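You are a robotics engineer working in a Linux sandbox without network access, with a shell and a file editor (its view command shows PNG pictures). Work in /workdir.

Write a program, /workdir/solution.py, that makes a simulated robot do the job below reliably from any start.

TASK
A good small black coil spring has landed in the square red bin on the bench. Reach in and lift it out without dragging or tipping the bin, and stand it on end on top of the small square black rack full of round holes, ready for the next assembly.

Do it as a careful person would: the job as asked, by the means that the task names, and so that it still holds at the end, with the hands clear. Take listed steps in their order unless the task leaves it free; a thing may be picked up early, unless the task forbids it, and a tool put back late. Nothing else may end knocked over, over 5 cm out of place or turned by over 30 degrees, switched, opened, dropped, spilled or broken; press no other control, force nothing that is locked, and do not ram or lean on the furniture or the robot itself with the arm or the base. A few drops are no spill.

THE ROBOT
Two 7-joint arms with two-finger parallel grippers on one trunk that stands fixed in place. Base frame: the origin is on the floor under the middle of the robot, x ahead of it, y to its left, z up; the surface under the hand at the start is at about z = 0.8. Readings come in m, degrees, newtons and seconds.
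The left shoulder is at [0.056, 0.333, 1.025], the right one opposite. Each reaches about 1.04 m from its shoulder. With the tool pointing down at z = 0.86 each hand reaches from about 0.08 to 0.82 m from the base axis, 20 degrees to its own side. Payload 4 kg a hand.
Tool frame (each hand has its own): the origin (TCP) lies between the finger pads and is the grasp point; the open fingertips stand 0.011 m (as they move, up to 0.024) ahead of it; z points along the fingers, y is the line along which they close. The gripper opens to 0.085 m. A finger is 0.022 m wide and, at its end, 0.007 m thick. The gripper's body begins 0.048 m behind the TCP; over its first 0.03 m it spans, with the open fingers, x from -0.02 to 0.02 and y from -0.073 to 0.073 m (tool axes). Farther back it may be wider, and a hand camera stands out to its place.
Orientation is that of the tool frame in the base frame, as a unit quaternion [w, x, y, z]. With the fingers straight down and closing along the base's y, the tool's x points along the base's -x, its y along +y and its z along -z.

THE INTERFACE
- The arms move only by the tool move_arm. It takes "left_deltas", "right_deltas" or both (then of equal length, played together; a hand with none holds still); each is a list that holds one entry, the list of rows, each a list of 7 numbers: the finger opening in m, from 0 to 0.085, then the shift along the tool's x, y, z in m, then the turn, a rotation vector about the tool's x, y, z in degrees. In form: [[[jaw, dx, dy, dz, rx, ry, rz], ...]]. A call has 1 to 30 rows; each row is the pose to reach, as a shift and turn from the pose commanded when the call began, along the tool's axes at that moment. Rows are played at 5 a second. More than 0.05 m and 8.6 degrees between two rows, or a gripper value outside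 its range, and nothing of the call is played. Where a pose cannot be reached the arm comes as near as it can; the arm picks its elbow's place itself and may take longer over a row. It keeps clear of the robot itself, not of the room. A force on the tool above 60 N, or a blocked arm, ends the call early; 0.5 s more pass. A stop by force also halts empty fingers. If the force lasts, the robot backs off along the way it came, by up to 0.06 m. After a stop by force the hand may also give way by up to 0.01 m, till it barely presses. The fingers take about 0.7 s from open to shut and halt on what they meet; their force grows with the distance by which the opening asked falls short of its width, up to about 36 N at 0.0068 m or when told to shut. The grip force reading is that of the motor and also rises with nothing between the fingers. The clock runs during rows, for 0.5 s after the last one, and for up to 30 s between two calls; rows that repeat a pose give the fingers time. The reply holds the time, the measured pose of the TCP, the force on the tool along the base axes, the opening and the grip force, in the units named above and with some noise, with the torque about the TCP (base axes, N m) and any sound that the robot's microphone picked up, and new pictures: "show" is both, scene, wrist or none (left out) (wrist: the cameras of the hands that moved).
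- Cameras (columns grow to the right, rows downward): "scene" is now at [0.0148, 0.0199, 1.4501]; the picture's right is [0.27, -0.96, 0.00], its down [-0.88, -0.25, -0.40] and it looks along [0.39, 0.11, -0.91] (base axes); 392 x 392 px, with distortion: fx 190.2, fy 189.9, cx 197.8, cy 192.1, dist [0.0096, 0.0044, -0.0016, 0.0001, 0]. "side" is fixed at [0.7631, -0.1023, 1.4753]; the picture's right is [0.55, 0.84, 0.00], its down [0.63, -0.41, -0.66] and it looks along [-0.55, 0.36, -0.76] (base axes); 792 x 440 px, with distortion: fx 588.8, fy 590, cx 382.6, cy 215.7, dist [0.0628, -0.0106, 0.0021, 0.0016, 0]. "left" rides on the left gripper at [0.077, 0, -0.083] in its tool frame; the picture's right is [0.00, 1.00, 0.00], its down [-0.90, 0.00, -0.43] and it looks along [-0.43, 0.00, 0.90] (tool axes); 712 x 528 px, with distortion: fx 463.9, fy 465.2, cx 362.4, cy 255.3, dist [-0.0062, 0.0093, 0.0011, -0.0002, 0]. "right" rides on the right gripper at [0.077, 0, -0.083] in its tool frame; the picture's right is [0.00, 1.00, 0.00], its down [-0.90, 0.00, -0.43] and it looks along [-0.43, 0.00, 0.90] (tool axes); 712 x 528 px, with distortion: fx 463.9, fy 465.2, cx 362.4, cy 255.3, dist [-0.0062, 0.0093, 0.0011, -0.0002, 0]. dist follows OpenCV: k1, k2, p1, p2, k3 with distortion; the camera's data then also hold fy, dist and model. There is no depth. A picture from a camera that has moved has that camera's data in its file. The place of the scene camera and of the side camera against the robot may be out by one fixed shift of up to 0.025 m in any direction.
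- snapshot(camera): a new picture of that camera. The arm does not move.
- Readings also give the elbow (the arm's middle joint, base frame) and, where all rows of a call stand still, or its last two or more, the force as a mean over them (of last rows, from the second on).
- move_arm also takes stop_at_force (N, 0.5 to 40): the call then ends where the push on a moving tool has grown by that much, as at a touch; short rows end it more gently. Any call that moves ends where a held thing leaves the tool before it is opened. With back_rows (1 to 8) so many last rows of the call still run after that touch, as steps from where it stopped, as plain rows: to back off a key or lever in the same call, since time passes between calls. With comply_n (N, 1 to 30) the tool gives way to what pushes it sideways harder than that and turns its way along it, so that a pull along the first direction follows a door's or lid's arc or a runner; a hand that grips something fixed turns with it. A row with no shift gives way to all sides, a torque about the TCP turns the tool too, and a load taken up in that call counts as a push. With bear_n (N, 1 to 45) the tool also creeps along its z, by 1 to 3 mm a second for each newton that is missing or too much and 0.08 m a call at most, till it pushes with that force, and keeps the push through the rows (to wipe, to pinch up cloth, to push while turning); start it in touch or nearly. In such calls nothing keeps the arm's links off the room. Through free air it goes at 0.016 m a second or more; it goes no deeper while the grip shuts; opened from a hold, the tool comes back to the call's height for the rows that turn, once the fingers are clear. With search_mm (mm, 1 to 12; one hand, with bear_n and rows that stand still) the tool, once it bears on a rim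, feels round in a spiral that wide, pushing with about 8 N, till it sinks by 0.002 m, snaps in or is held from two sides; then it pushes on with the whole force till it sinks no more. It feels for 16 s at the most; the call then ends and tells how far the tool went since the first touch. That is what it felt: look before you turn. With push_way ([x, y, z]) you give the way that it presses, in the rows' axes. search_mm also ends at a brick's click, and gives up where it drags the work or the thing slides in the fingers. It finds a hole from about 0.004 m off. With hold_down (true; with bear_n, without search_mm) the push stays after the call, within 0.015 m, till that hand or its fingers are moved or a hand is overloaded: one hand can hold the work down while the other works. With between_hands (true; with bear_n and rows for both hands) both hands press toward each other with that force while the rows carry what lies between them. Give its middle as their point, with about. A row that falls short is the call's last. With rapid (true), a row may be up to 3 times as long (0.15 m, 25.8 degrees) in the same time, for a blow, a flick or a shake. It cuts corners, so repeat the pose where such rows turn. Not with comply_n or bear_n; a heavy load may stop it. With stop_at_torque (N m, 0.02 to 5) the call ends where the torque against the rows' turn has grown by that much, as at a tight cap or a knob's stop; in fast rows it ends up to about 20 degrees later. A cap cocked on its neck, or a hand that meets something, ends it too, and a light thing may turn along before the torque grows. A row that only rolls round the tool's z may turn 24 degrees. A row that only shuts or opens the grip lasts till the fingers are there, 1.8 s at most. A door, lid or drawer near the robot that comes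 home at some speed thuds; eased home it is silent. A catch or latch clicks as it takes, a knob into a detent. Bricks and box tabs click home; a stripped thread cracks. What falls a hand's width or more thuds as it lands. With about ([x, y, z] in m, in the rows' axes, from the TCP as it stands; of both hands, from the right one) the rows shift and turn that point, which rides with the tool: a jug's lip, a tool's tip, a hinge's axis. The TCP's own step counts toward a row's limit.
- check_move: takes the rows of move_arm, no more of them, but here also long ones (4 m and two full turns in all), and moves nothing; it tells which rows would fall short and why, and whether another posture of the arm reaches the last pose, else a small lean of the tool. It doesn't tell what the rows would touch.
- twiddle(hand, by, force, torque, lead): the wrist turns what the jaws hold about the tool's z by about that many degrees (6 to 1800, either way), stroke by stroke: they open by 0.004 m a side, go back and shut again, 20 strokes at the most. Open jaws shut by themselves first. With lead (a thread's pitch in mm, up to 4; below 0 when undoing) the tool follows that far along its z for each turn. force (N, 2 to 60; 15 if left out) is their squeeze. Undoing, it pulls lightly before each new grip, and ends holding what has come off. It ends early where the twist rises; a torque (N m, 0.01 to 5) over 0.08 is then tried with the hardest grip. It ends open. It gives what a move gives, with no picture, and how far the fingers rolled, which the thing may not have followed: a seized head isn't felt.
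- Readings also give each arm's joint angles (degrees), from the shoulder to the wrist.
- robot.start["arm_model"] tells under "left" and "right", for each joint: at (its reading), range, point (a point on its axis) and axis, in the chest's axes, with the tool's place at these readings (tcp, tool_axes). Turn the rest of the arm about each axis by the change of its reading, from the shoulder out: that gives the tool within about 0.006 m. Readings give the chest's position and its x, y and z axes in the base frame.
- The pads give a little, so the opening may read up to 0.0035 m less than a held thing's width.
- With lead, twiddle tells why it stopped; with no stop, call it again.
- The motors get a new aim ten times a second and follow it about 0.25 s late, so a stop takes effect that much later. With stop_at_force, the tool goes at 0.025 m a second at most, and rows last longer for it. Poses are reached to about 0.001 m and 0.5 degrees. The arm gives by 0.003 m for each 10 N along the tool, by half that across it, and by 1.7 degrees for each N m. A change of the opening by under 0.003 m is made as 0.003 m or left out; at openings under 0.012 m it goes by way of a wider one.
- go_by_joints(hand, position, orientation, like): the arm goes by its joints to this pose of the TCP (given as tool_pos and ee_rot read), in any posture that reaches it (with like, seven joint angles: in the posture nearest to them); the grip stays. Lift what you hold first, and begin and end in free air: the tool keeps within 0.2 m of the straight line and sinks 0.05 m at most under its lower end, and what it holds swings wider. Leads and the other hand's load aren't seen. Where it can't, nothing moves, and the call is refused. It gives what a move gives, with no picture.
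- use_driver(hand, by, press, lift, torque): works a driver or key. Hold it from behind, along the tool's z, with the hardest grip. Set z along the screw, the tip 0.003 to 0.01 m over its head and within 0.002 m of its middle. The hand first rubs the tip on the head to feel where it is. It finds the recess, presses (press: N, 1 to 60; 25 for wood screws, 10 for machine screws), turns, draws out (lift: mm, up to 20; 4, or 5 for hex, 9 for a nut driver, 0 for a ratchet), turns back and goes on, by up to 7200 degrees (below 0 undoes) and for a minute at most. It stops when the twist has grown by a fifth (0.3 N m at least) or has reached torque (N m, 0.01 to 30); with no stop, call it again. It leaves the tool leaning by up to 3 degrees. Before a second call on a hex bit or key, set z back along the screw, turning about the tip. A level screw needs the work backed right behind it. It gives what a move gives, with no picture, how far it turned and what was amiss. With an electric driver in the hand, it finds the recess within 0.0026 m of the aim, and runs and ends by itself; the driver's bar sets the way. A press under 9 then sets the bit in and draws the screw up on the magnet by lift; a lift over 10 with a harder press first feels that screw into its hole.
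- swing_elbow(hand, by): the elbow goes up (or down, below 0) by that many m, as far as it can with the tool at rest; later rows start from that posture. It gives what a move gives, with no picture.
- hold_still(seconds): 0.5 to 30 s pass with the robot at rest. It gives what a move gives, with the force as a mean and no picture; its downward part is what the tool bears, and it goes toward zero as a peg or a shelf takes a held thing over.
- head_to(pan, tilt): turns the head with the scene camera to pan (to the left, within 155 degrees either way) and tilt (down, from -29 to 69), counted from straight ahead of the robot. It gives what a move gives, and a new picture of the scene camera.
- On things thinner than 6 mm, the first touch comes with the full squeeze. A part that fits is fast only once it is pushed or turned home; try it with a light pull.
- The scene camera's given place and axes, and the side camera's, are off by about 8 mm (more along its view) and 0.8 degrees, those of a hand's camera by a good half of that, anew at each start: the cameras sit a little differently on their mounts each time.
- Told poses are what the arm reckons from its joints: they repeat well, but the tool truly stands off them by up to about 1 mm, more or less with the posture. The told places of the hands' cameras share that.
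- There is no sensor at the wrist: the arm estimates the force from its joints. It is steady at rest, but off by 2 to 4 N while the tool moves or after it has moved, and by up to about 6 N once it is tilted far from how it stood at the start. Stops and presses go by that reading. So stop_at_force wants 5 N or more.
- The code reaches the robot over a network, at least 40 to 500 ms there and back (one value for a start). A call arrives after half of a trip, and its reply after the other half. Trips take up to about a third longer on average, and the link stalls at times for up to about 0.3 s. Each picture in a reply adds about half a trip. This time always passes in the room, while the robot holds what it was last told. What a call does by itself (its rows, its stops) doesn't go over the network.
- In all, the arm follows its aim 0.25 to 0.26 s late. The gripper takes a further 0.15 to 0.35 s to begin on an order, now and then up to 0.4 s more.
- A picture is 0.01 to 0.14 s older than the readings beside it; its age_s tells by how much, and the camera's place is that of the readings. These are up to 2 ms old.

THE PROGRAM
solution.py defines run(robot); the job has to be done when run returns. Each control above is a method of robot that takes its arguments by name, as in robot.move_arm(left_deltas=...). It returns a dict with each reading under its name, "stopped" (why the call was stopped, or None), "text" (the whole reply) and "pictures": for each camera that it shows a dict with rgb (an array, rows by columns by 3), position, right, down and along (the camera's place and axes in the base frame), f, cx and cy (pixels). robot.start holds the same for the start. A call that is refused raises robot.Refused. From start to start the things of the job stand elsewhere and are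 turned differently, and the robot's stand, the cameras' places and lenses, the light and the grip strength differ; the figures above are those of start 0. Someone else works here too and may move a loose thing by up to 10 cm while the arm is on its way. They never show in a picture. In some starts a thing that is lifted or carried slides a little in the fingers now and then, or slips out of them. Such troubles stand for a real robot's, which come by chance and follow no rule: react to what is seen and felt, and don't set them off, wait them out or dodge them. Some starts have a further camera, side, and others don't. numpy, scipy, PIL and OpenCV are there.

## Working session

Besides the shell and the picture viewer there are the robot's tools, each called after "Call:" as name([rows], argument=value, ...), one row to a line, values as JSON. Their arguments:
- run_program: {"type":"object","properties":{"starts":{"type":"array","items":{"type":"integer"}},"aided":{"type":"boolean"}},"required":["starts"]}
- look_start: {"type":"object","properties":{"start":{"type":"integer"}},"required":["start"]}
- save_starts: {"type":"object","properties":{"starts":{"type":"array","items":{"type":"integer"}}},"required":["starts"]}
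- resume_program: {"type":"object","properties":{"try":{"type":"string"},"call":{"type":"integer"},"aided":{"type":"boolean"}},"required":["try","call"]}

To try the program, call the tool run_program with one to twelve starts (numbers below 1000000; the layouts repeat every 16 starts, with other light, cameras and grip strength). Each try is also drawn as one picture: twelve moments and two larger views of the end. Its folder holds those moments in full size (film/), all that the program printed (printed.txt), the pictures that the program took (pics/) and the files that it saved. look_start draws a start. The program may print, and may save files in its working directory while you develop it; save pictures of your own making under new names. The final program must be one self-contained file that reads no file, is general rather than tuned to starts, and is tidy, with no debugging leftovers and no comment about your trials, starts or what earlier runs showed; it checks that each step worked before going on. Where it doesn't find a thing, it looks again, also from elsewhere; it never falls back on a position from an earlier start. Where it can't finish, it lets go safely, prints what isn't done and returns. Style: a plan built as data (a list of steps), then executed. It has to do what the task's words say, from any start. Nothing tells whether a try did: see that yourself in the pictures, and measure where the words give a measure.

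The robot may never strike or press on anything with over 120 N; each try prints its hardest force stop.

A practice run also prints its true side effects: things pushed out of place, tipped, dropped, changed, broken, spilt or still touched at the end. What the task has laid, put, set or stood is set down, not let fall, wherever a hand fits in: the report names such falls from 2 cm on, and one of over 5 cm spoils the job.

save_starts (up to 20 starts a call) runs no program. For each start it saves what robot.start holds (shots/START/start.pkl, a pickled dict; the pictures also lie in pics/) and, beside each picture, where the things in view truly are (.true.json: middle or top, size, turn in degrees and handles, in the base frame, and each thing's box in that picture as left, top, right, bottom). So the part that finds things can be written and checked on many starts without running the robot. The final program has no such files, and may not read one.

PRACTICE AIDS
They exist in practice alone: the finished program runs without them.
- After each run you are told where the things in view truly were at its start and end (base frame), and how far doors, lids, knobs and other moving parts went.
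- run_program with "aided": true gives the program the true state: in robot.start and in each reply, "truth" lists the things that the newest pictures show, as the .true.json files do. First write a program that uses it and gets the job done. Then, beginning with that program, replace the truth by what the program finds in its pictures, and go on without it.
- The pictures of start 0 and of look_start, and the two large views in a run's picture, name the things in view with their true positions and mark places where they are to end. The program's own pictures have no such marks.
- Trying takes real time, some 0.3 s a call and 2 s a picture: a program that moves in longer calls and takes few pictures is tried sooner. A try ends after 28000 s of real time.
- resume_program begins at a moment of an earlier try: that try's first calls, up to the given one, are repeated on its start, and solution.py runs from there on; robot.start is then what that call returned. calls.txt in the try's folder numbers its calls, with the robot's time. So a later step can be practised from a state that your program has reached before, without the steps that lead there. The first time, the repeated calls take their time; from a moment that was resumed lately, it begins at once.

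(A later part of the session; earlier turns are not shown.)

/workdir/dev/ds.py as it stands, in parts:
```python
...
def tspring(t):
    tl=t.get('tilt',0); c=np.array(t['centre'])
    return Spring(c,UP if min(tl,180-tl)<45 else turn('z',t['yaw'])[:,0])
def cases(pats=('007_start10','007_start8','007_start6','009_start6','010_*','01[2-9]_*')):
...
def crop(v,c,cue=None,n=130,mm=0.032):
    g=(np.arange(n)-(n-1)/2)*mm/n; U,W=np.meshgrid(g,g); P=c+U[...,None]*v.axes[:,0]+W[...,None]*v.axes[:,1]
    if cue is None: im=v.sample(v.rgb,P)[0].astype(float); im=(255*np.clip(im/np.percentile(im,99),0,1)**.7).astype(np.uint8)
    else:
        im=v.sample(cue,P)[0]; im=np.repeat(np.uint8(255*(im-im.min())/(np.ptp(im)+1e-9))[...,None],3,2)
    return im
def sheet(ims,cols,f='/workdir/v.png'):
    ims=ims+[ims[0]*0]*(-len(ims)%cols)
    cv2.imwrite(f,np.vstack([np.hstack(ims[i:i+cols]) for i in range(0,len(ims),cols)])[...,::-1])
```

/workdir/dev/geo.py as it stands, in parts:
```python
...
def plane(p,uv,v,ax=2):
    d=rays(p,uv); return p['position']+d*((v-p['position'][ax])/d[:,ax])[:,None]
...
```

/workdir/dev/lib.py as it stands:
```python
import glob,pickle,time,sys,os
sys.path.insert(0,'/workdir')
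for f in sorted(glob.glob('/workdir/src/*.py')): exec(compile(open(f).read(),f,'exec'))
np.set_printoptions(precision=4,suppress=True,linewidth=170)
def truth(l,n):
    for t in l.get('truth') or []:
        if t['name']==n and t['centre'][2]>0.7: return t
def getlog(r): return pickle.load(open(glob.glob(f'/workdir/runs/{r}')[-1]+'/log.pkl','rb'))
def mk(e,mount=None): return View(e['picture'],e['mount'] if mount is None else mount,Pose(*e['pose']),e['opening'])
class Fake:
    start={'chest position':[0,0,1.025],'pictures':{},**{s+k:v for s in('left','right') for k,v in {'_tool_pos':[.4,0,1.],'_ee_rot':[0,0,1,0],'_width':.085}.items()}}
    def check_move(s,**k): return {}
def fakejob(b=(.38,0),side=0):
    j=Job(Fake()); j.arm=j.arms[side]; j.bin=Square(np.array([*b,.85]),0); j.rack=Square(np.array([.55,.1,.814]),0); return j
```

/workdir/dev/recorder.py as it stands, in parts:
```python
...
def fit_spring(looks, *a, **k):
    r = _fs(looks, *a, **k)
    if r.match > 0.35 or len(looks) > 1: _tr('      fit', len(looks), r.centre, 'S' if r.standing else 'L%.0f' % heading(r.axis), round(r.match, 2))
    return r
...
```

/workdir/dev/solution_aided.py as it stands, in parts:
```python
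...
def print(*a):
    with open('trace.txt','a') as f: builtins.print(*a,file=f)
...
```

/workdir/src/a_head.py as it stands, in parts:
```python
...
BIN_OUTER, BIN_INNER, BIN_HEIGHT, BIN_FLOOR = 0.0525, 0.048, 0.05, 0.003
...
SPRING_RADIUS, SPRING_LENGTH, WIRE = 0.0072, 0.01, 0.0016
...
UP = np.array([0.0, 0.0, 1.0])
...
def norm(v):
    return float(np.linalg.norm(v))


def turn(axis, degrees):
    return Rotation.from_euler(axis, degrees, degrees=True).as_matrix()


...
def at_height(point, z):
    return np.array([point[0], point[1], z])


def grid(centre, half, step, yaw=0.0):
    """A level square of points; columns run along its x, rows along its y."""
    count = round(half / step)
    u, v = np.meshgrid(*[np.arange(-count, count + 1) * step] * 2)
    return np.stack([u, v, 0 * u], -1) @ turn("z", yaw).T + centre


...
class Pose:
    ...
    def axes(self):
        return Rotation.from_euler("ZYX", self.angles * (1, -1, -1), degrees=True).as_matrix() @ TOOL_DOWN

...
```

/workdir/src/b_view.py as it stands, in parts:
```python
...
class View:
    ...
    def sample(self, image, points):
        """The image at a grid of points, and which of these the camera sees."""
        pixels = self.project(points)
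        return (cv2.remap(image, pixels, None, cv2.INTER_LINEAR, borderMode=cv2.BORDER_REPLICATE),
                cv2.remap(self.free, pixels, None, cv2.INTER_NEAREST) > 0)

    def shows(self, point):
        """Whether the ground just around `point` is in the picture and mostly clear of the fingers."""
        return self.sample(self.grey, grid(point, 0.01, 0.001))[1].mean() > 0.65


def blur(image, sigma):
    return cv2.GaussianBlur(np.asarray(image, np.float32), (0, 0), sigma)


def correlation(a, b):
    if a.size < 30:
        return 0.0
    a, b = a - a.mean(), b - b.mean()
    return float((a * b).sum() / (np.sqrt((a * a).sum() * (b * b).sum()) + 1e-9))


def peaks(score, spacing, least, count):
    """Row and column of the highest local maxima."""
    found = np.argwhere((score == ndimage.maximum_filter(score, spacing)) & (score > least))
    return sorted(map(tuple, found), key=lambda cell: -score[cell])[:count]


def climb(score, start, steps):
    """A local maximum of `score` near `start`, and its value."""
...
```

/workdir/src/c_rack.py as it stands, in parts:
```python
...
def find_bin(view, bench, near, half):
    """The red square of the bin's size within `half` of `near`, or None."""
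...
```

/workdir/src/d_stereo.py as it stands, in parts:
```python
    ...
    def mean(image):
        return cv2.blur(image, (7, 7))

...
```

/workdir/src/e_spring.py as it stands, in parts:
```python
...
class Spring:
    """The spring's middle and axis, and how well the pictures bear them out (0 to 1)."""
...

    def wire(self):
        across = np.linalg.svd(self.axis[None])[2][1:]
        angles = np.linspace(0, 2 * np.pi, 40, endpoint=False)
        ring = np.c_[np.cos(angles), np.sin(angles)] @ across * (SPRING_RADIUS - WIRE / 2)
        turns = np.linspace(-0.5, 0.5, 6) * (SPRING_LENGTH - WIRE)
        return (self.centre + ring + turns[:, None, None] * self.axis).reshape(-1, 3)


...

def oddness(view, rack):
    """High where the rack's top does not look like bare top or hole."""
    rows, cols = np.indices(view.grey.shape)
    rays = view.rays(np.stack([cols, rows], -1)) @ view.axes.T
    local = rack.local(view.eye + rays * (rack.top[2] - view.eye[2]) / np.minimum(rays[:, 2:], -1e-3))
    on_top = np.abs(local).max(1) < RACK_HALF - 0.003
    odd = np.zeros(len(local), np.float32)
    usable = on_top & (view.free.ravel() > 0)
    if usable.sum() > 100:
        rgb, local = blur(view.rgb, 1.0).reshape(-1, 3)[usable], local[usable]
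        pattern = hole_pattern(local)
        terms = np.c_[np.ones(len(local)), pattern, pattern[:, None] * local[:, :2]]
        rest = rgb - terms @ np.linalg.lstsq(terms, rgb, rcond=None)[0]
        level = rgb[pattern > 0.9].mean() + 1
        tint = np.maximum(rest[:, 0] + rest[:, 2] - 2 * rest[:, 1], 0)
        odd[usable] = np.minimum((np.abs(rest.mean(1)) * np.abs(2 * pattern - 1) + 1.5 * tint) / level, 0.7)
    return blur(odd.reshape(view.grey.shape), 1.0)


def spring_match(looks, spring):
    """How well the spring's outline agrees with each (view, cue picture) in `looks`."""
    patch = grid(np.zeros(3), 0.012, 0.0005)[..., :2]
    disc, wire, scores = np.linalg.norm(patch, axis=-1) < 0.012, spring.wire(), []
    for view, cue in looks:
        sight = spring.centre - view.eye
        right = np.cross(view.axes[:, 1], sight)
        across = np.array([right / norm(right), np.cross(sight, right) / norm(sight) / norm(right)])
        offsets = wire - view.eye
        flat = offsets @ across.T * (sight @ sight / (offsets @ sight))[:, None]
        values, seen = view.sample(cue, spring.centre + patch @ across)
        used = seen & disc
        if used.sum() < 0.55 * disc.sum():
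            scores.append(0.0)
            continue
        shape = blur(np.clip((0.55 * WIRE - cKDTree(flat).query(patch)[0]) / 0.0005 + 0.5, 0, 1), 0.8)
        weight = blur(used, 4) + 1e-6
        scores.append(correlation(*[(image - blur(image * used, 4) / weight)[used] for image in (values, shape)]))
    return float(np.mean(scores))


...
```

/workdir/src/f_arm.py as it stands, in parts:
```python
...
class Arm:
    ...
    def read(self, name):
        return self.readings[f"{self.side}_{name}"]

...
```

View /workdir/v.png

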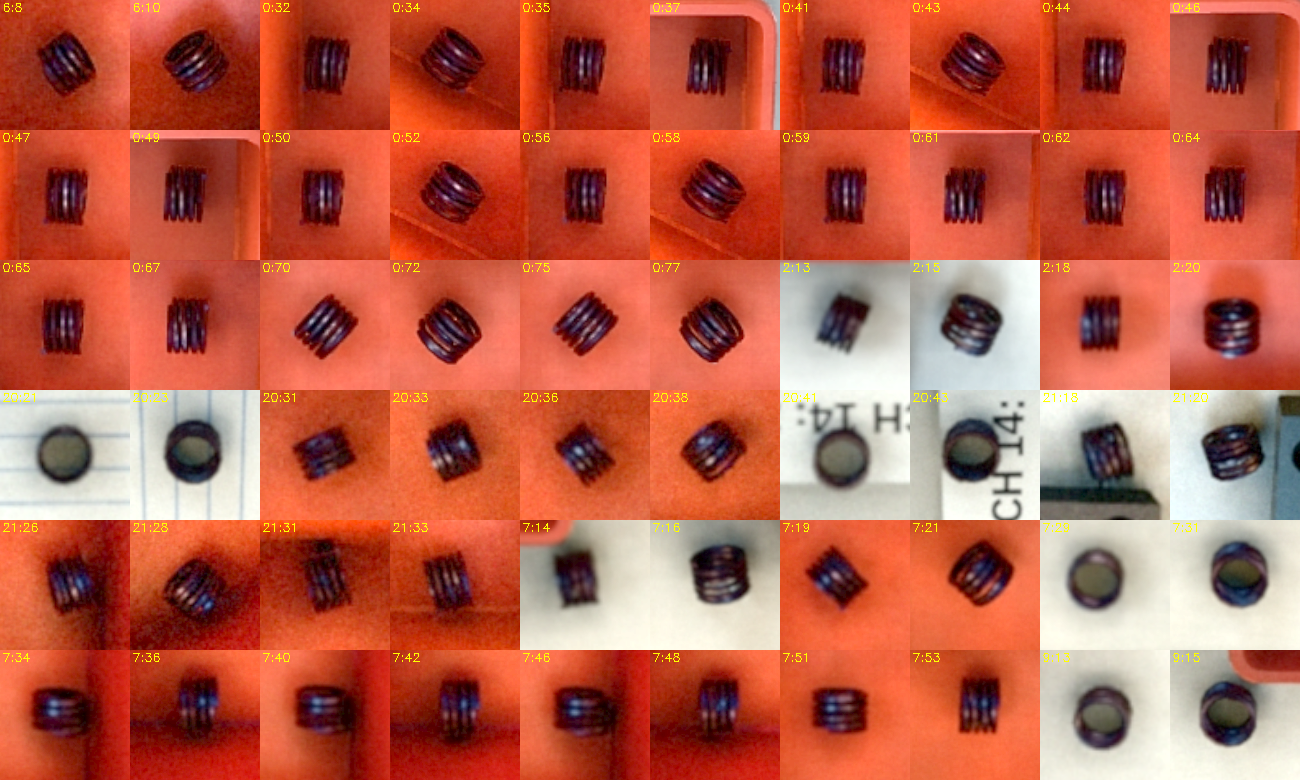

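```bash
cd /workdir/dev; cat > t_n.py <<'E'
from ds import *
import lib
PATCH=grid(np.zeros(3),0.012,0.0005)[...,:2]; DISC=np.linalg.norm(PATCH,axis=-1)<0.012
def cue2(view,point,cap=0.9,kb=0.5,ks=2.2):
    size=int(ks*SPRING_RADIUS*view.lens[0,0]/norm(point-view.eye))*2+1
    r=np.log(blur(view.rgb,0.8)+8)-np.log(cv2.medianBlur(view.rgb,size)+np.float32(8))
    c=np.maximum(-r[...,0],0)+kb*np.maximum(r[...,2]-r[...,0],0)
    return np.tanh(c/cap)
ANG=np.linspace(0,2*np.pi,24,endpoint=False)
def rings(s,R=0.0063,L=0.0084):
    across=np.linalg.svd(s.axis[None])[2][1:]
    return s.centre+np.c_[np.cos(ANG),np.sin(ANG)]@across*R+np.linspace(-.5,.5,9)[:,None,None]*L*s.axis
def match2(looks,spring,hp=None,th=12):
    wire=rings(spring);scores=[]
    for view,cue in looks:
        sight=spring.centre-view.eye; right=np.cross(view.axes[:,1],sight)
        across=np.array([right/norm(right),np.cross(sight,right)/norm(sight)/norm(right)])
        offsets=wire-view.eye; flat=offsets@across.T*(sight@sight/(offsets@sight))[...,None]
        values,seen=view.sample(cue,spring.centre+PATCH@across); used=seen&DISC
        if used.sum()<0.55*DISC.sum(): scores.append(0.);continue
        canvas=np.zeros((196,196),np.uint8)
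        cv2.polylines(canvas,np.int32((flat/0.000125+97.5)*16),True,255,th,shift=4)
        shape=blur(cv2.resize(canvas,(49,49),interpolation=cv2.INTER_AREA),0.8)
        if hp:
            w=blur(used,hp)+1e-6; scores.append(correlation(*[(im-blur(im*used,hp)/w)[used] for im in(values,shape)]))
        else: scores.append(correlation(values[used],shape[used]))
    return float(np.mean(scores))
if __name__=='__main__':
  C=[];seen={}
  for name,i,e,s,L in cases():
    if s.centre[2]>0.815: continue
    key=(name,tuple(np.round(s.centre/0.01))); seen[key]=seen.get(key,0)+1
    if seen[key]>5 or 'reach' in e['tag'] and seen[key]>5: continue
    v=mk(e)
    if v.shows(s.centre): C.append((name,i,v,s,'bin' if abs(s.foot-.803)<.0005 else 'bench'))
  print(len(C))
  G=lib.fit_spring.__globals__
  for cap,kb,hp in [(.9,.5,None),(.9,.5,8),(.9,.5,4),(.6,.5,8),(1.4,.5,8),(.9,1,8),(.9,0,8)]:
    G['spring_match']=lambda l,s:match2(l,s,hp)
    R={};t0=time.time()
    for name,i,v,s,where in C[::2]:
        f=fit_spring([(v,cue2(v,s.centre,cap,kb))],s.centre+(.001,-.001,0),s.foot)
        ang=np.degrees(np.arccos(min(abs(f.axis@s.axis),1)))
        R.setdefault((where,s.standing),[]).append((f.match,f.standing!=s.standing,norm((f.centre-s.centre)[:2])*1e3,ang))
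    print(cap,kb,hp,'%.0fs'%(time.time()-t0))
    for k,r in sorted(R.items()):
        r=np.array(r,float);print('  ',k,len(r),'match',np.percentile(r[:,0],[0,10,50]).round(2),'wrong',r[:,1].sum(),'err',np.percentile(r[:,2],[50,100]).round(1),'ang',np.percentile(r[:,3],[50,90,100]).round(0))
E
python t_n.py
```

```text
219
0.9 0.5 None 7s
   ('bench', np.False_) 11 match [0.4  0.51 0.87] wrong 2.0 err [1.8 5.8] ang [86. 90. 90.]
   ('bench', np.True_) 11 match [0.63 0.83 0.92] wrong 11.0 err [ 2.4 17. ] ang [90. 90. 90.]
   ('bin', np.False_) 45 match [0.   0.82 0.93] wrong 2.0 err [ 1.2 13.4] ang [88. 89. 90.]
   ('bin', np.True_) 43 match [0.68 0.78 0.91] wrong 35.0 err [0.9 2.8] ang [90. 90. 90.]
0.9 0.5 8 8s
   ('bench', np.False_) 11 match [0.37 0.39 0.79] wrong 4.0 err [1.6 6.4] ang [89. 90. 90.]
   ('bench', np.True_) 11 match [0.43 0.76 0.84] wrong 11.0 err [ 2.1 15.5] ang [90. 90. 90.]
   ('bin', np.False_) 45 match [-0.08  0.69  0.88] wrong 1.0 err [1.4 3.8] ang [87. 89. 90.]
   ('bin', np.True_) 43 match [0.59 0.78 0.9 ] wrong 13.0 err [0.6 2.6] ang [ 0. 90. 90.]
0.9 0.5 4 8s
   ('bench', np.False_) 11 match [0.35 0.38 0.6 ] wrong 2.0 err [1.6 6.4] ang [89. 90. 90.]
   ('bench', np.True_) 11 match [0.28 0.66 0.75] wrong 3.0 err [1.5 4.2] ang [ 0. 90. 90.]
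   ('bin', np.False_) 45 match [0.07 0.47 0.68] wrong 1.0 err [1.5 5.6] ang [86. 90. 90.]
   ('bin', np.True_) 43 match [0.51 0.76 0.89] wrong 3.0 err [0.5 1.8] ang [ 0.  0. 90.]
0.6 0.5 8 9s
   ('bench', np.False_) 11 match [0.38 0.46 0.79] wrong 3.0 err [1.5 6.4] ang [88. 90. 90.]
   ('bench', np.True_) 11 match [0.51 0.74 0.82] wrong 11.0 err [ 2. 17.] ang [90. 90. 90.]
   ('bin', np.False_) 45 match [-0.08  0.69  0.9 ] wrong 1.0 err [1.3 3.8] ang [88. 89. 90.]
   ('bin', np.True_) 43 match [0.57 0.73 0.88] wrong 27.0 err [0.7 2.6] ang [90. 90. 90.]
1.4 0.5 8 9s
   ('bench', np.False_) 11 match [0.35 0.44 0.78] wrong 3.0 err [1.7 6.1] ang [89. 90. 90.]
   ('bench', np.True_) 11 match [0.26 0.78 0.84] wrong 9.0 err [1.5 4.4] ang [90. 90. 90.]
   ('bin', np.False_) 45 match [-0.08  0.66  0.83] wrong 1.0 err [1.5 3.8] ang [25. 89. 90.]
   ('bin', np.True_) 43 match [0.61 0.8  0.9 ] wrong 4.0 err [0.6 1.8] ang [ 0.  0. 90.]
0.9 1 8 9s
   ('bench', np.False_) 11 match [0.35 0.39 0.78] wrong 4.0 err [1.7 6.5] ang [88. 90. 90.]
   ('bench', np.True_) 11 match [0.54 0.75 0.84] wrong 11.0 err [ 2.1 15.4] ang [90. 90. 90.]
   ('bin', np.False_) 45 match [-0.12  0.7   0.9 ] wrong 1.0 err [1.1 4. ] ang [89. 90. 90.]
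   ('bin', np.True_) 43 match [0.61 0.78 0.9 ] wrong 15.0 err [0.7 2.5] ang [ 0. 90. 90.]
0.9 0 8 9s
   ('bench', np.False_) 11 match [0.38 0.38 0.8 ] wrong 3.0 err [1.2 6.7] ang [88. 90. 90.]
   ('bench', np.True_) 11 match [0.39 0.76 0.86] wrong 11.0 err [1.5 4.2] ang [90. 90. 90.]
   ('bin', np.False_) 45 match [-0.04  0.7   0.86] wrong 0.0 err [1.4 3.4] ang [87. 89. 90.]
   ('bin', np.True_) 43 match [0.54 0.7  0.85] wrong 27.0 err [0.9 2.8] ang [90. 90. 90.]
```

```bash
cd /workdir/dev; python - <<'E'
from ds import *
for name,i,e,s,L in cases(('010_start0','010_start2','010_start7')):
    if not s.standing and (name,i) in [('010_start0',32),('010_start0',70),('010_start2',18),('010_start2',13),('010_start7',34),('010_start7',19),('010_start7',51)]:
        print(name,i,truth(e,'coil spring'),e['pose'][1:])
E
```

```text
010_start0 32 {'name': 'coil spring', 'centre': [0.4, -0.028, 0.81], 'size': [0.014, 0.014, 0.01], 'yaw': -6.0, 'tilt': 90, 'foot_top_z': [0.8, 0.819]} (np.float64(0.21912140653172685), np.float64(-19.58443394251018), np.float64(0.07851833718225147))
010_start0 70 {'name': 'coil spring', 'centre': [0.332, 0.064, 0.81], 'size': [0.014, 0.014, 0.01], 'yaw': -43.0, 'tilt': 90, 'foot_top_z': [0.8, 0.819]} (np.float64(0.0), np.float64(-19.33901050918114), np.float64(-0.0))
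010_start2 13 {'name': 'coil spring', 'centre': [0.379, -0.068, 0.807], 'size': [0.014, 0.014, 0.01], 'yaw': 157.0, 'tilt': 90, 'foot_top_z': [0.797, 0.816]} (np.float64(0.351155602951323), np.float64(-13.553441349012687), np.float64(-0.041728202822987844))
010_start2 18 {'name': 'coil spring', 'centre': [0.31, -0.051, 0.81], 'size': [0.014, 0.014, 0.01], 'yaw': -180.0, 'tilt': 90, 'foot_top_z': [0.8, 0.819]} (np.float64(0.35920734554781575), np.float64(-19.451749373077924), np.float64(-0.061567601833834355))
010_start7 19 {'name': 'coil spring', 'centre': [0.348, 0.049, 0.81], 'size': [0.014, 0.014, 0.01], 'yaw': 44.0, 'tilt': 90, 'foot_top_z': [0.8, 0.819]} (np.float64(0.11990825778865144), np.float64(-19.58427208359276), np.float64(-0.02069481156082222))
010_start7 34 {'name': 'coil spring', 'centre': [0.366, 0.091, 0.81], 'size': [0.014, 0.014, 0.01], 'yaw': -90.0, 'tilt': 90, 'foot_top_z': [0.8, 0.819]} (np.float64(-0.2611611596593235), np.float64(-19.92268564563586), np.float64(0.1622047429569894))
010_start7 51 {'name': 'coil spring', 'centre': [0.347, 0.031, 0.81], 'size': [0.014, 0.014, 0.01], 'yaw': -90.0, 'tilt': 90, 'foot_top_z': [0.8, 0.819]} (np.float64(0.3386848147512751), np.float64(-19.452093458638917), np.float64(0.05816748274094809))
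```

```bash
cd /workdir/dev; sed -i "s/turn('z',t\['yaw'\])\[:,0\]/turn('z',t['yaw'])[:,1]/" ds.py
python - <<'E'
import re
s=open('t_n.py').read()
s=s.replace("def match2(looks,spring,hp=None,th=12):","def match2(looks,spring,hp=None,fill=0,th=12):")
s=s.replace("        cv2.polylines(canvas,np.int32((flat/0.000125+97.5)*16),True,255,th,shift=4)","        px=np.int32((flat/0.000125+97.5)*16); cv2.fillConvexPoly(canvas,cv2.convexHull(px.reshape(-1,2)),fill,shift=4); cv2.polylines(canvas,px,True,255,th,shift=4)")
s=s.replace("for cap,kb,hp in [(.9,.5,None),(.9,.5,8),(.9,.5,4),(.6,.5,8),(1.4,.5,8),(.9,1,8),(.9,0,8)]:","for cap,kb,hp,fill in [(.9,.5,None,150),(.9,.5,8,150),(.9,.5,8,100),(1.4,.5,8,100),(1.4,.5,8,150),(1.4,.5,6,100),(1.4,1,8,100),(2,1,8,100)]:")
s=s.replace("match2(l,s,hp)","match2(l,s,hp,fill)").replace("print(cap,kb,hp,","print(cap,kb,hp,fill,")
s=s.replace("f.match,f.standing!=s.standing","f.match,f.standing!=s.standing").replace("        R.setdefault","        if f.match<.55 and fill==150 and not hp: print('low',name,i,round(f.match,2),s.centre)\n        R.setdefault")
open('t_n.py','w').write(s)
E
python t_n.py | sed 's/np\.//'
```

```text
219
low 010_start2 14 0.39 [ 0.379 -0.068  0.807]
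low 010_start21 30 0.0 [ 0.281 -0.011  0.81 ]
low 010_start7 15 0.5 [0.419 0.099 0.807]
low 010_start9 17 0.24 [0.366 0.078 0.805]
0.9 0.5 None 150 8s
   ('bench', False_) 11 match [0.39 0.5  0.87] wrong 0.0 err [2.3 6.4] ang [ 4. 42. 87.]
   ('bench', True_) 11 match [0.24 0.86 0.94] wrong 2.0 err [1.6 4.4] ang [ 0. 90. 90.]
   ('bin', False_) 45 match [0.   0.83 0.93] wrong 1.0 err [ 1.3 14.1] ang [ 2. 79. 90.]
   ('bin', True_) 43 match [0.68 0.85 0.97] wrong 2.0 err [0.6 2.2] ang [ 0.  0. 90.]
0.9 0.5 8 150 9s
   ('bench', False_) 11 match [0.36 0.41 0.79] wrong 1.0 err [1.2 6.2] ang [ 3. 87. 90.]
   ('bench', True_) 11 match [0.26 0.83 0.9 ] wrong 2.0 err [1.6 4.1] ang [ 0. 90. 90.]
   ('bin', False_) 45 match [-0.08  0.75  0.91] wrong 1.0 err [1.3 3.8] ang [ 2. 83. 90.]
   ('bin', True_) 43 match [0.6  0.86 0.96] wrong 2.0 err [0.5 1.9] ang [ 0.  0. 90.]
0.9 0.5 8 100 8s
   ('bench', False_) 11 match [0.36 0.44 0.79] wrong 1.0 err [1.2 5.9] ang [ 3. 87. 90.]
   ('bench', True_) 11 match [0.26 0.81 0.87] wrong 3.0 err [1.5 4.3] ang [ 0. 90. 90.]
   ('bin', False_) 45 match [-0.08  0.71  0.9 ] wrong 1.0 err [1.3 3.8] ang [ 2. 87. 90.]
   ('bin', True_) 43 match [0.6  0.85 0.95] wrong 2.0 err [0.5 1.8] ang [ 0.  0. 90.]
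1.4 0.5 8 100 8s
   ('bench', False_) 11 match [0.35 0.43 0.78] wrong 1.0 err [1.4 6. ] ang [ 3. 87. 90.]
   ('bench', True_) 11 match [0.26 0.83 0.87] wrong 3.0 err [1.5 4.4] ang [ 0. 90. 90.]
   ('bin', False_) 45 match [-0.08  0.67  0.88] wrong 1.0 err [1.4 3.8] ang [ 4. 85. 90.]
   ('bin', True_) 43 match [0.61 0.84 0.95] wrong 2.0 err [0.6 1.8] ang [ 0.  0. 90.]
1.4 0.5 8 150 8s
   ('bench', False_) 11 match [0.35 0.4  0.78] wrong 1.0 err [1.6 5.9] ang [ 3. 87. 90.]
   ('bench', True_) 11 match [0.26 0.83 0.91] wrong 1.0 err [1.6 3.6] ang [ 0.  0. 90.]
   ('bin', False_) 45 match [-0.08  0.72  0.88] wrong 1.0 err [1.3 4.2] ang [ 4. 85. 90.]
   ('bin', True_) 43 match [0.61 0.85 0.95] wrong 2.0 err [0.5 1.8] ang [ 0.  0. 90.]
1.4 0.5 6 100 8s
   ('bench', False_) 11 match [0.37 0.42 0.71] wrong 1.0 err [1.6 6.2] ang [ 3. 87. 90.]
   ('bench', True_) 11 match [0.26 0.79 0.87] wrong 1.0 err [1.5 3.5] ang [ 0.  0. 90.]
   ('bin', False_) 45 match [-0.03  0.55  0.8 ] wrong 1.0 err [1.4 3.3] ang [62. 88. 90.]
   ('bin', True_) 43 match [0.57 0.82 0.94] wrong 2.0 err [0.6 1.8] ang [ 0.  0. 90.]
1.4 1 8 100 8s
   ('bench', False_) 11 match [0.33 0.43 0.78] wrong 2.0 err [1.2 6. ] ang [ 3. 90. 90.]
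   ('bench', True_) 11 match [0.5  0.82 0.87] wrong 2.0 err [ 1.6 15.2] ang [ 0. 90. 90.]
   ('bin', False_) 45 match [-0.12  0.67  0.88] wrong 1.0 err [1.4 3.8] ang [ 3. 86. 90.]
   ('bin', True_) 43 match [0.63 0.88 0.96] wrong 2.0 err [0.6 1.8] ang [ 0.  0. 90.]
2 1 8 100 8s
   ('bench', False_) 11 match [0.33 0.42 0.77] wrong 1.0 err [1.5 6. ] ang [ 3. 87. 90.]
   ('bench', True_) 11 match [0.48 0.8  0.86] wrong 1.0 err [ 1.6 15.6] ang [ 0.  0. 90.]
   ('bin', False_) 45 match [-0.12  0.63  0.83] wrong 1.0 err [1.6 4.2] ang [76. 89. 90.]
   ('bin', True_) 43 match [0.63 0.86 0.95] wrong 2.0 err [0.6 1.8] ang [ 0.  0. 90.]
```

```bash
cd /workdir/dev; cat > t_n2.py <<'E'
from t_n import *
C=[];seen={}
for name,i,e,s,L in cases():
    if s.centre[2]>0.815: continue
    key=(name,tuple(np.round(s.centre/0.01))); seen[key]=seen.get(key,0)+1
    if seen[key]>5: continue
    v=mk(e)
    if v.shows(s.centre): C.append((name,i,v,s,e))
G=lib.fit_spring.__globals__
G['spring_match']=lambda l,s:match2(l,s,None,150)
ims=[]
for name,i,v,s,e in C:
    cue=cue2(v,s.centre,.9,.7)
    f=fit_spring([(v,cue)],s.centre+(.001,-.001,0),s.foot)
    ang=np.degrees(np.arccos(min(abs(f.axis@s.axis),1)))
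    if ang>20 or f.match<.75:
        a=crop(v,s.centre).copy(); b=crop(v,s.centre,cue).copy()
        cv2.putText(a,f'{name[9:]}:{i} {e["tag"].split("/")[-2][:5]}',(2,11),0,.4,(255,255,0)); cv2.putText(b,f'{f.match:.2f} {ang:.0f} t{match2([(v,cue)],s,None,150):.2f}',(2,11),0,.4,(255,255,0))
        ims.append(np.vstack([a,b]))
print(len(ims)); sheet(ims[:40],10)
E
python t_n2.py
```

```text
33
```

View /workdir/v.png

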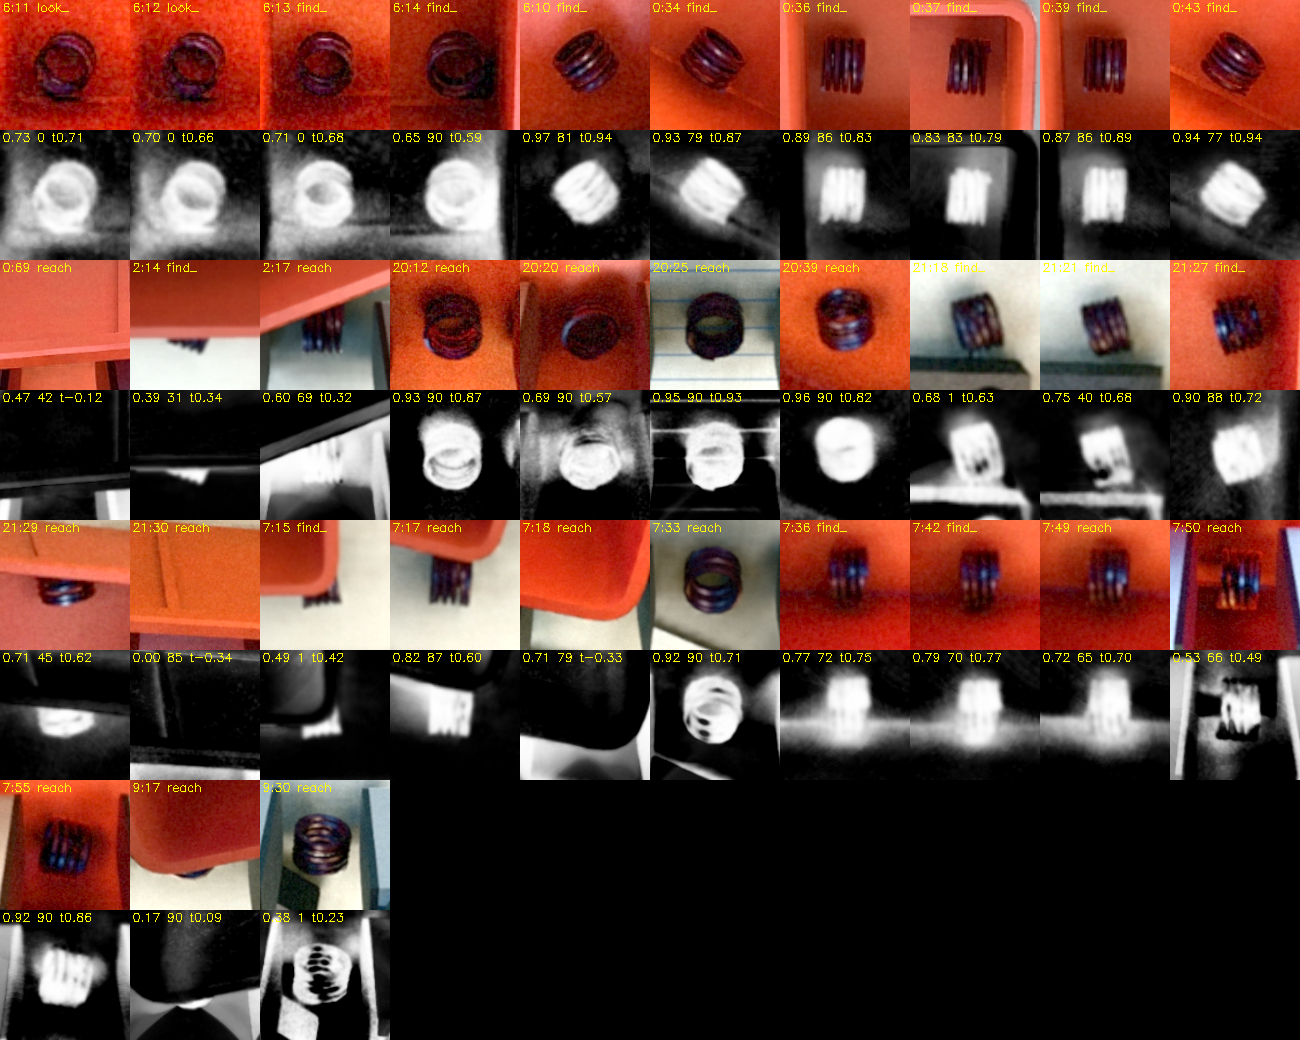

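```bash
cd /workdir; cp -r src dev/src_v1; python - <<'E'
s=open('src/e_spring.py').read()
a=s.index("    def wire(self):"); b=s.index("def oddness")
s=s[:a]+'''    def coils(self):
        """Rings that fill the spring's wall."""
        across = np.linalg.svd(self.axis[None])[2][1:]
        angles = np.linspace(0, 2 * np.pi, 24, endpoint=False)
        ring = np.c_[np.cos(angles), np.sin(angles)] @ across * (SPRING_RADIUS - WIRE / 2)
        return self.centre + ring + np.linspace(-0.5, 0.5, 9)[:, None, None] * (SPRING_LENGTH - WIRE) * self.axis


def darkness(view, point):
    """From 0 to 1: how much darker and bluer than the ground around it a thing of the spring's size is."""
    size = int(2.2 * SPRING_RADIUS * view.lens[0, 0] / norm(point - view.eye)) * 2 + 1
    chequer = np.uint8(np.indices(view.grey.shape).sum(0) % 2 * 255)   # has no say in a median
    ground = cv2.medianBlur(np.where(view.free[..., None] > 0, view.rgb, chequer[..., None]), size)
    red, _, blue = np.moveaxis(np.log((blur(view.rgb, 0.8) + 8) / (np.float32(ground) + 8)), -1, 0)
    return np.tanh(0.8 * np.maximum(-red, 0) + 0.7 * np.maximum(blue - red, 0))


'''+s[b:]
a=s.index("def spring_match")
s=s[:a]+'''def silhouette(coils, step, size):
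    """A picture of the spring with its shaded bore, from its coils as they lie in that picture's plane."""
    fine = 4
    canvas = np.zeros((size * fine, size * fine), np.uint8)
    pixels = np.int32((coils * fine / step + (size * fine - 1) / 2) * 16)
    cv2.fillConvexPoly(canvas, cv2.convexHull(pixels.reshape(-1, 2)), 150, shift=4)
    cv2.polylines(canvas, pixels, True, 255, int(WIRE * fine / step), shift=4)
    return blur(cv2.resize(canvas, (size, size), interpolation=cv2.INTER_AREA), 0.8)


def spring_match(looks, spring):
    """How well the spring's outline agrees with each (view, cue picture) in `looks`."""
    step = 0.0005
    patch = grid(np.zeros(3), 0.012, step)[..., :2]
    disc, coils, scores = np.linalg.norm(patch, axis=-1) < 0.012, spring.coils(), []
    for view, cue in looks:
        sight = spring.centre - view.eye
        right = np.cross(view.axes[:, 1], sight)
        across = np.array([right / norm(right), np.cross(sight, right) / norm(sight) / norm(right)])
        rays = coils - view.eye
        shape = silhouette(rays @ across.T * (sight @ sight / (rays @ sight))[..., None], step, len(patch))
        values, seen = view.sample(cue, spring.centre + patch @ across)
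        used = seen & disc
        scores.append(correlation(values[used], shape[used]) if used.sum() > 0.55 * disc.sum() else 0.0)
    return float(np.mean(scores))


def fit_spring(looks, near, foot):
    """The standing and the lying spring near `near`, resting at height `foot`, that fit the pictures best."""
    def posed(u):
        if len(u) == 2:
            return Spring(at_height(u, foot + SPRING_LENGTH / 2), UP)
        return Spring(at_height(u, foot + SPRING_RADIUS), turn("z", u[2])[:, 0])

    def fitted(*start):
        best, match = climb(lambda u: spring_match(looks, posed(u)), np.array(start),
                            np.array([0.0015, 0.0015, 15.0])[:len(start)])
        return replace(posed(best), match=match)

    standing = fitted(near[0], near[1])
    x, y, _ = standing.centre
    yaw = max(range(0, 180, 15), key=lambda angle: spring_match(looks, posed((x, y, angle))))
    return standing, likeliest([fitted(x, y, yaw), fitted(x, y, yaw + 90)])


def likeliest(springs):
    return max(springs, key=lambda spring: spring.match)


def springs_in(view, cue, near, half, foot, yaw=0.0, count=3):
    """Springs that may rest at height `foot` in a square around `near`, the best match first."""
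    step, rim = 0.001, 14
    points = grid(at_height(near, foot + SPRING_LENGTH / 2), half + rim * step, step, yaw)
    values, seen = view.sample(cue, points)
    away = np.linalg.norm(grid(np.zeros(3), 0.012, step), axis=-1)
    core = np.float32(away < SPRING_RADIUS) / np.count_nonzero(away < SPRING_RADIUS)
    around = ndimage.percentile_filter(values, 60, footprint=np.abs(away - 0.011) < 0.0005)
    score = (cv2.filter2D(values, -1, core) - around) * (cv2.filter2D(np.float32(seen), -1, core) > 0.9)
    inner = np.s_[rim:-rim, rim:-rim]
    found = [likeliest(fit_spring([(view, cue)], points[inner][cell], foot))
             for cell in peaks(score[inner], 13, 0.1, count)]
    return sorted(found, key=lambda spring: -spring.match)


'''
open('src/e_spring.py','w').write(s)
E
cat > dev/t_n3.py <<'E'
from ds import *
# groups: search view + two examine views
G={}
for name,i,e,s,L in cases():
    if s.centre[2]>0.815 or 'find_spring' not in e['tag']: continue
    k=(name,tuple(np.round(s.centre/0.002)),tuple(np.round(s.axis,1)))
    G.setdefault(k,[]).append((i,e,s))
R=[];t0=time.time()
for (name,*_),g in G.items():
    first=[x for x in g if 'examine' not in x[1]['tag']][:1]; rest=[x for x in g if 'examine' in x[1]['tag']][:2]
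    if not first: continue
    i,e,s=first[0]; v=mk(e); inbin='look_into_bin' in e['tag']
    if inbin:
        b=find_bin(v,.8,s.centre,.14); F=springs_in(v,darkness(v,s.centre),at_height(b.top,.803),BIN_INNER-.004,.803,b.yaw)
    else:
        ray=v.axes[:,2]; c=v.eye+ray*(.8-v.eye[2])/ray[2]; F=springs_in(v,darkness(v,c),c,.11,.8,count=8)
    T=[f for f in F if norm((f.centre-s.centre)[:2])<.008]; W=[f for f in F if norm((f.centre-s.centre)[:2])>=.008]
    looks=[(w,darkness(w,s.centre)) for w in [v]+[mk(x[1]) for x in rest]]
    a,l=fit_spring(looks,(T[0] if T else s).centre,round(s.foot,3)); f=likeliest([a,l])
    wf=likeliest(fit_spring(looks,W[0].centre,.803 if inbin else .8)).match if W else 0
    print(name[4:],i,'bin' if inbin else 'ben','S' if s.standing else 'L','one',[(round(x.match,2),'S' if x.standing else 'L') for x in T[:1]],'false',[round(x.match,2) for x in W[:2]],round(wf,2),'|',len(looks),'S%.2f L%.2f'%(a.match,l.match),'err %.1f ang %.0f'%(norm((f.centre-s.centre)[:2])*1e3,np.degrees(np.arccos(min(1,abs(f.axis@s.axis))))))
print(time.time()-t0)
E
cd dev; python t_n3.py
```

```text
start10 8 bin S one [(np.float64(0.98), 'S')] false [np.float64(0.77), np.float64(0.68)] 0.77 | 1 S0.98 L0.84 err 0.4 ang 0
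start8 8 bin S one [(np.float64(0.98), 'S')] false [np.float64(0.74), np.float64(0.58)] 0.74 | 1 S0.98 L0.85 err 0.5 ang 0
start6 8 bin S one [(np.float64(0.97), 'S')] false [np.float64(0.77), np.float64(0.69)] 0.77 | 1 S0.97 L0.88 err 0.1 ang 0
start6 11 bin S one [(np.float64(0.77), 'S')] false [np.float64(0.78), np.float64(0.7)] 0.75 | 3 S0.72 L0.64 err 1.1 ang 0
start6 8 bin L one [(np.float64(0.96), 'L')] false [np.float64(0.78), np.float64(0.66)] 0.7 | 3 S0.82 L0.94 err 0.6 ang 3
start0 8 bin S one [(np.float64(0.99), 'S')] false [np.float64(0.71), np.float64(0.71)] 0.64 | 3 S0.95 L0.86 err 0.4 ang 0
start0 13 bin S one [(np.float64(0.97), 'S')] false [np.float64(0.75), np.float64(0.61)] 0.41 | 3 S0.93 L0.80 err 0.4 ang 0
start0 18 bin S one [(np.float64(0.87), 'S')] false [np.float64(0.73), np.float64(0.56)] 0.68 | 3 S0.87 L0.79 err 1.3 ang 0
start0 21 bin S one [(np.float64(0.94), 'S')] false [np.float64(0.74), np.float64(0.61)] 0.7 | 3 S0.92 L0.83 err 0.4 ang 0
start0 24 bin S one [(np.float64(0.96), 'S')] false [np.float64(0.72), np.float64(0.57)] 0.73 | 3 S0.93 L0.83 err 0.5 ang 0
start0 27 bin S one [(np.float64(0.97), 'S')] false [np.float64(0.7), np.float64(0.57)] 0.36 | 3 S0.93 L0.84 err 0.9 ang 0
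start0 32 bin L one [(np.float64(0.94), 'L')] false [np.float64(0.73), np.float64(0.59)] 0.7 | 3 S0.79 L0.92 err 0.9 ang 2
start0 35 bin L one [(np.float64(0.94), 'L')] false [np.float64(0.74), np.float64(0.62)] 0.62 | 3 S0.73 L0.85 err 0.6 ang 3
start0 38 bin L one [(np.float64(0.93), 'L')] false [np.float64(0.75), np.float64(0.63)] 0.74 | 3 S0.77 L0.91 err 0.7 ang 1
start0 41 bin L one [(np.float64(0.92), 'L')] false [np.float64(0.73), np.float64(0.56)] 0.69 | 3 S0.75 L0.91 err 0.5 ang 0
start0 44 bin L one [(np.float64(0.91), 'L')] false [np.float64(0.73), np.float64(0.58)] 0.62 | 3 S0.68 L0.85 err 0.2 ang 7
start0 47 bin L one [(np.float64(0.91), 'L')] false [np.float64(0.74), np.float64(0.58)] 0.62 | 3 S0.68 L0.86 err 0.7 ang 8
start0 50 bin L one [(np.float64(0.92), 'L')] false [np.float64(0.74), np.float64(0.57)] 0.71 | 3 S0.74 L0.92 err 0.6 ang 1
start0 56 bin L one [(np.float64(0.94), 'L')] false [np.float64(0.74), np.float64(0.65)] 0.71 | 3 S0.74 L0.93 err 0.5 ang 0
start0 59 bin L one [(np.float64(0.94), 'L')] false [np.float64(0.71), np.float64(0.55)] 0.6 | 3 S0.70 L0.88 err 0.9 ang 6
start0 62 bin L one [(np.float64(0.94), 'L')] false [np.float64(0.72), np.float64(0.5)] 0.61 | 3 S0.70 L0.87 err 0.9 ang 6
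start0 65 bin L one [(np.float64(0.94), 'L')] false [np.float64(0.71), np.float64(0.68)] 0.6 | 3 S0.69 L0.87 err 0.3 ang 6
start0 70 bin L one [(np.float64(0.97), 'L')] false [np.float64(0.71), np.float64(0.59)] 0.2 | 3 S0.78 L0.93 err 0.8 ang 1
start0 75 bin L one [(np.float64(0.97), 'L')] false [np.float64(0.7), np.float64(0.55)] 0.24 | 3 S0.79 L0.94 err 0.4 ang 0
start2 8 bin S one [(np.float64(0.98), 'S')] false [np.float64(0.74), np.float64(0.69)] 0.51 | 3 S0.96 L0.86 err 0.6 ang 0
start2 13 ben L one [(np.float64(0.92), 'L')] false [np.float64(0.65), np.float64(0.54)] 0.33 | 3 S0.61 L0.69 err 0.8 ang 1
start2 18 bin L one [(np.float64(0.95), 'L')] false [np.float64(0.76), np.float64(0.71)] 0.51 | 3 S0.76 L0.94 err 1.2 ang 3
start2 23 bin L one [(np.float64(0.94), 'L')] false [np.float64(0.77), np.float64(0.71)] 0.5 | 3 S0.78 L0.93 err 0.9 ang 4
start2 28 bin L one [(np.float64(0.94), 'L')] false [np.float64(0.76), np.float64(0.76)] 0.49 | 3 S0.77 L0.94 err 0.4 ang 3
start2 33 bin L one [(np.float64(0.94), 'L')] false [np.float64(0.76), np.float64(0.7)] 0.53 | 3 S0.78 L0.93 err 0.5 ang 3
start20 8 bin S one [(np.float64(0.98), 'S')] false [np.float64(0.75), np.float64(0.69)] 0.27 | 3 S0.97 L0.84 err 0.8 ang 0
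start20 13 bin S one [(np.float64(0.94), 'S')] false [np.float64(0.72), np.float64(0.61)] 0.72 | 3 S0.92 L0.80 err 0.4 ang 0
start20 16 bin S one [(np.float64(0.96), 'S')] false [np.float64(0.74), np.float64(0.62)] 0.37 | 3 S0.93 L0.82 err 1.1 ang 0
start20 21 ben S one [(np.float64(0.95), 'S')] false [np.float64(0.58), np.float64(0.56)] 0.52 | 3 S0.92 L0.83 err 0.6 ang 0
start20 26 ben S one [(np.float64(0.93), 'S')] false [np.float64(0.63), np.float64(0.59)] 0.21 | 3 S0.93 L0.85 err 1.3 ang 0
start20 31 bin L one [(np.float64(0.96), 'L')] false [np.float64(0.71), np.float64(0.63)] 0.35 | 3 S0.81 L0.94 err 0.7 ang 2
start20 36 bin L one [(np.float64(0.95), 'L')] false [np.float64(0.7), np.float64(0.63)] 0.39 | 3 S0.77 L0.89 err 0.5 ang 1
start20 41 ben S one [(np.float64(0.9), 'S')] false [np.float64(0.57), np.float64(0.57)] 0.27 | 3 S0.86 L0.77 err 1.1 ang 0
start21 8 bin S one [(np.float64(0.97), 'S')] false [np.float64(0.77), np.float64(0.69)] 0.52 | 3 S0.95 L0.85 err 0.2 ang 0
start21 13 bin S one [(np.float64(0.96), 'S')] false [np.float64(0.75), np.float64(0.68)] 0.66 | 3 S0.93 L0.82 err 0.3 ang 0
start21 18 ben L one [(np.float64(0.66), 'L')] false [np.float64(0.78), np.float64(0.73)] 0.53 | 3 S0.55 L0.64 err 1.0 ang 1
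start21 21 ben L one [(np.float64(0.74), 'L')] false [np.float64(0.87), np.float64(0.75)] 0.71 | 3 S0.55 L0.67 err 1.5 ang 9
start21 26 bin L one [(np.float64(0.85), 'L')] false [np.float64(0.74), np.float64(0.69)] 0.35 | 3 S0.78 L0.85 err 2.8 ang 88
start21 31 bin L one [(np.float64(0.91), 'L')] false [np.float64(0.76), np.float64(0.7)] 0.75 | 3 S0.77 L0.88 err 1.7 ang 0
start7 8 bin S one [(np.float64(0.98), 'S')] false [np.float64(0.77), np.float64(0.66)] 0.13 | 3 S0.96 L0.85 err 1.9 ang 0
start7 14 ben L one [(np.float64(0.92), 'L')] false [np.float64(0.75), np.float64(0.66)] 0.51 | 3 S0.69 L0.75 err 3.4 ang 5
start7 19 bin L one [(np.float64(0.96), 'L')] false [np.float64(0.7), np.float64(0.62)] 0.17 | 3 S0.79 L0.92 err 2.9 ang 2
start7 24 bin L one [(np.float64(0.97), 'L')] false [np.float64(0.72), np.float64(0.64)] 0.15 | 3 S0.79 L0.94 err 2.2 ang 3
start7 29 ben S one [(np.float64(0.93), 'S')] false [np.float64(0.78), np.float64(0.73)] 0.57 | 3 S0.89 L0.84 err 2.7 ang 0
start7 34 bin L one [(np.float64(0.91), 'L')] false [np.float64(0.73), np.float64(0.62)] 0.57 | 3 S0.81 L0.88 err 0.9 ang 1
start7 37 bin L one [(np.float64(0.92), 'L')] false [np.float64(0.74), np.float64(0.63)] 0.57 | 3 S0.82 L0.89 err 1.5 ang 0
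start7 40 bin L one [(np.float64(0.91), 'L')] false [np.float64(0.73), np.float64(0.6)] 0.58 | 3 S0.81 L0.88 err 1.4 ang 1
start7 43 bin L one [(np.float64(0.9), 'L')] false [np.float64(0.71), np.float64(0.59)] 0.59 | 3 S0.80 L0.87 err 1.5 ang 1
start7 46 bin L one [(np.float64(0.9), 'L')] false [np.float64(0.72), np.float64(0.58)] 0.58 | 3 S0.80 L0.87 err 1.0 ang 1
start7 51 bin L one [(np.float64(0.96), 'L')] false [np.float64(0.73), np.float64(0.56)] 0.16 | 3 S0.79 L0.93 err 2.2 ang 1
start9 8 bin S one [(np.float64(0.98), 'S')] false [np.float64(0.78), np.float64(0.62)] 0.25 | 3 S0.95 L0.84 err 0.6 ang 0
start9 13 ben S one [(np.float64(0.94), 'S')] false [np.float64(0.78), np.float64(0.69)] 0.26 | 3 S0.92 L0.85 err 0.9 ang 0
start9 18 bin S one [(np.float64(0.95), 'S')] false [np.float64(0.76), np.float64(0.74)] 0.65 | 3 S0.89 L0.78 err 0.7 ang 0
start9 21 bin S one [(np.float64(0.96), 'S')] false [np.float64(0.77), np.float64(0.57)] 0.38 | 3 S0.94 L0.80 err 0.3 ang 0
start9 26 ben L one [(np.float64(0.94), 'L')] false [np.float64(0.86), np.float64(0.72)] 0.68 | 3 S0.77 L0.90 err 1.0 ang 1
start9 31 ben L one [(np.float64(0.95), 'L')] false [np.float64(0.7), np.float64(0.53)] 0.62 | 3 S0.80 L0.91 err 0.6 ang 3
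start9 36 bin L one [(np.float64(0.94), 'L')] false [np.float64(0.77), np.float64(0.59)] 0.22 | 3 S0.77 L0.93 err 0.8 ang 6
start9 41 bin L one [(np.float64(0.95), 'L')] false [np.float64(0.78), np.float64(0.57)] 0.24 | 3 S0.77 L0.93 err 1.0 ang 4
55.15040183067322
```

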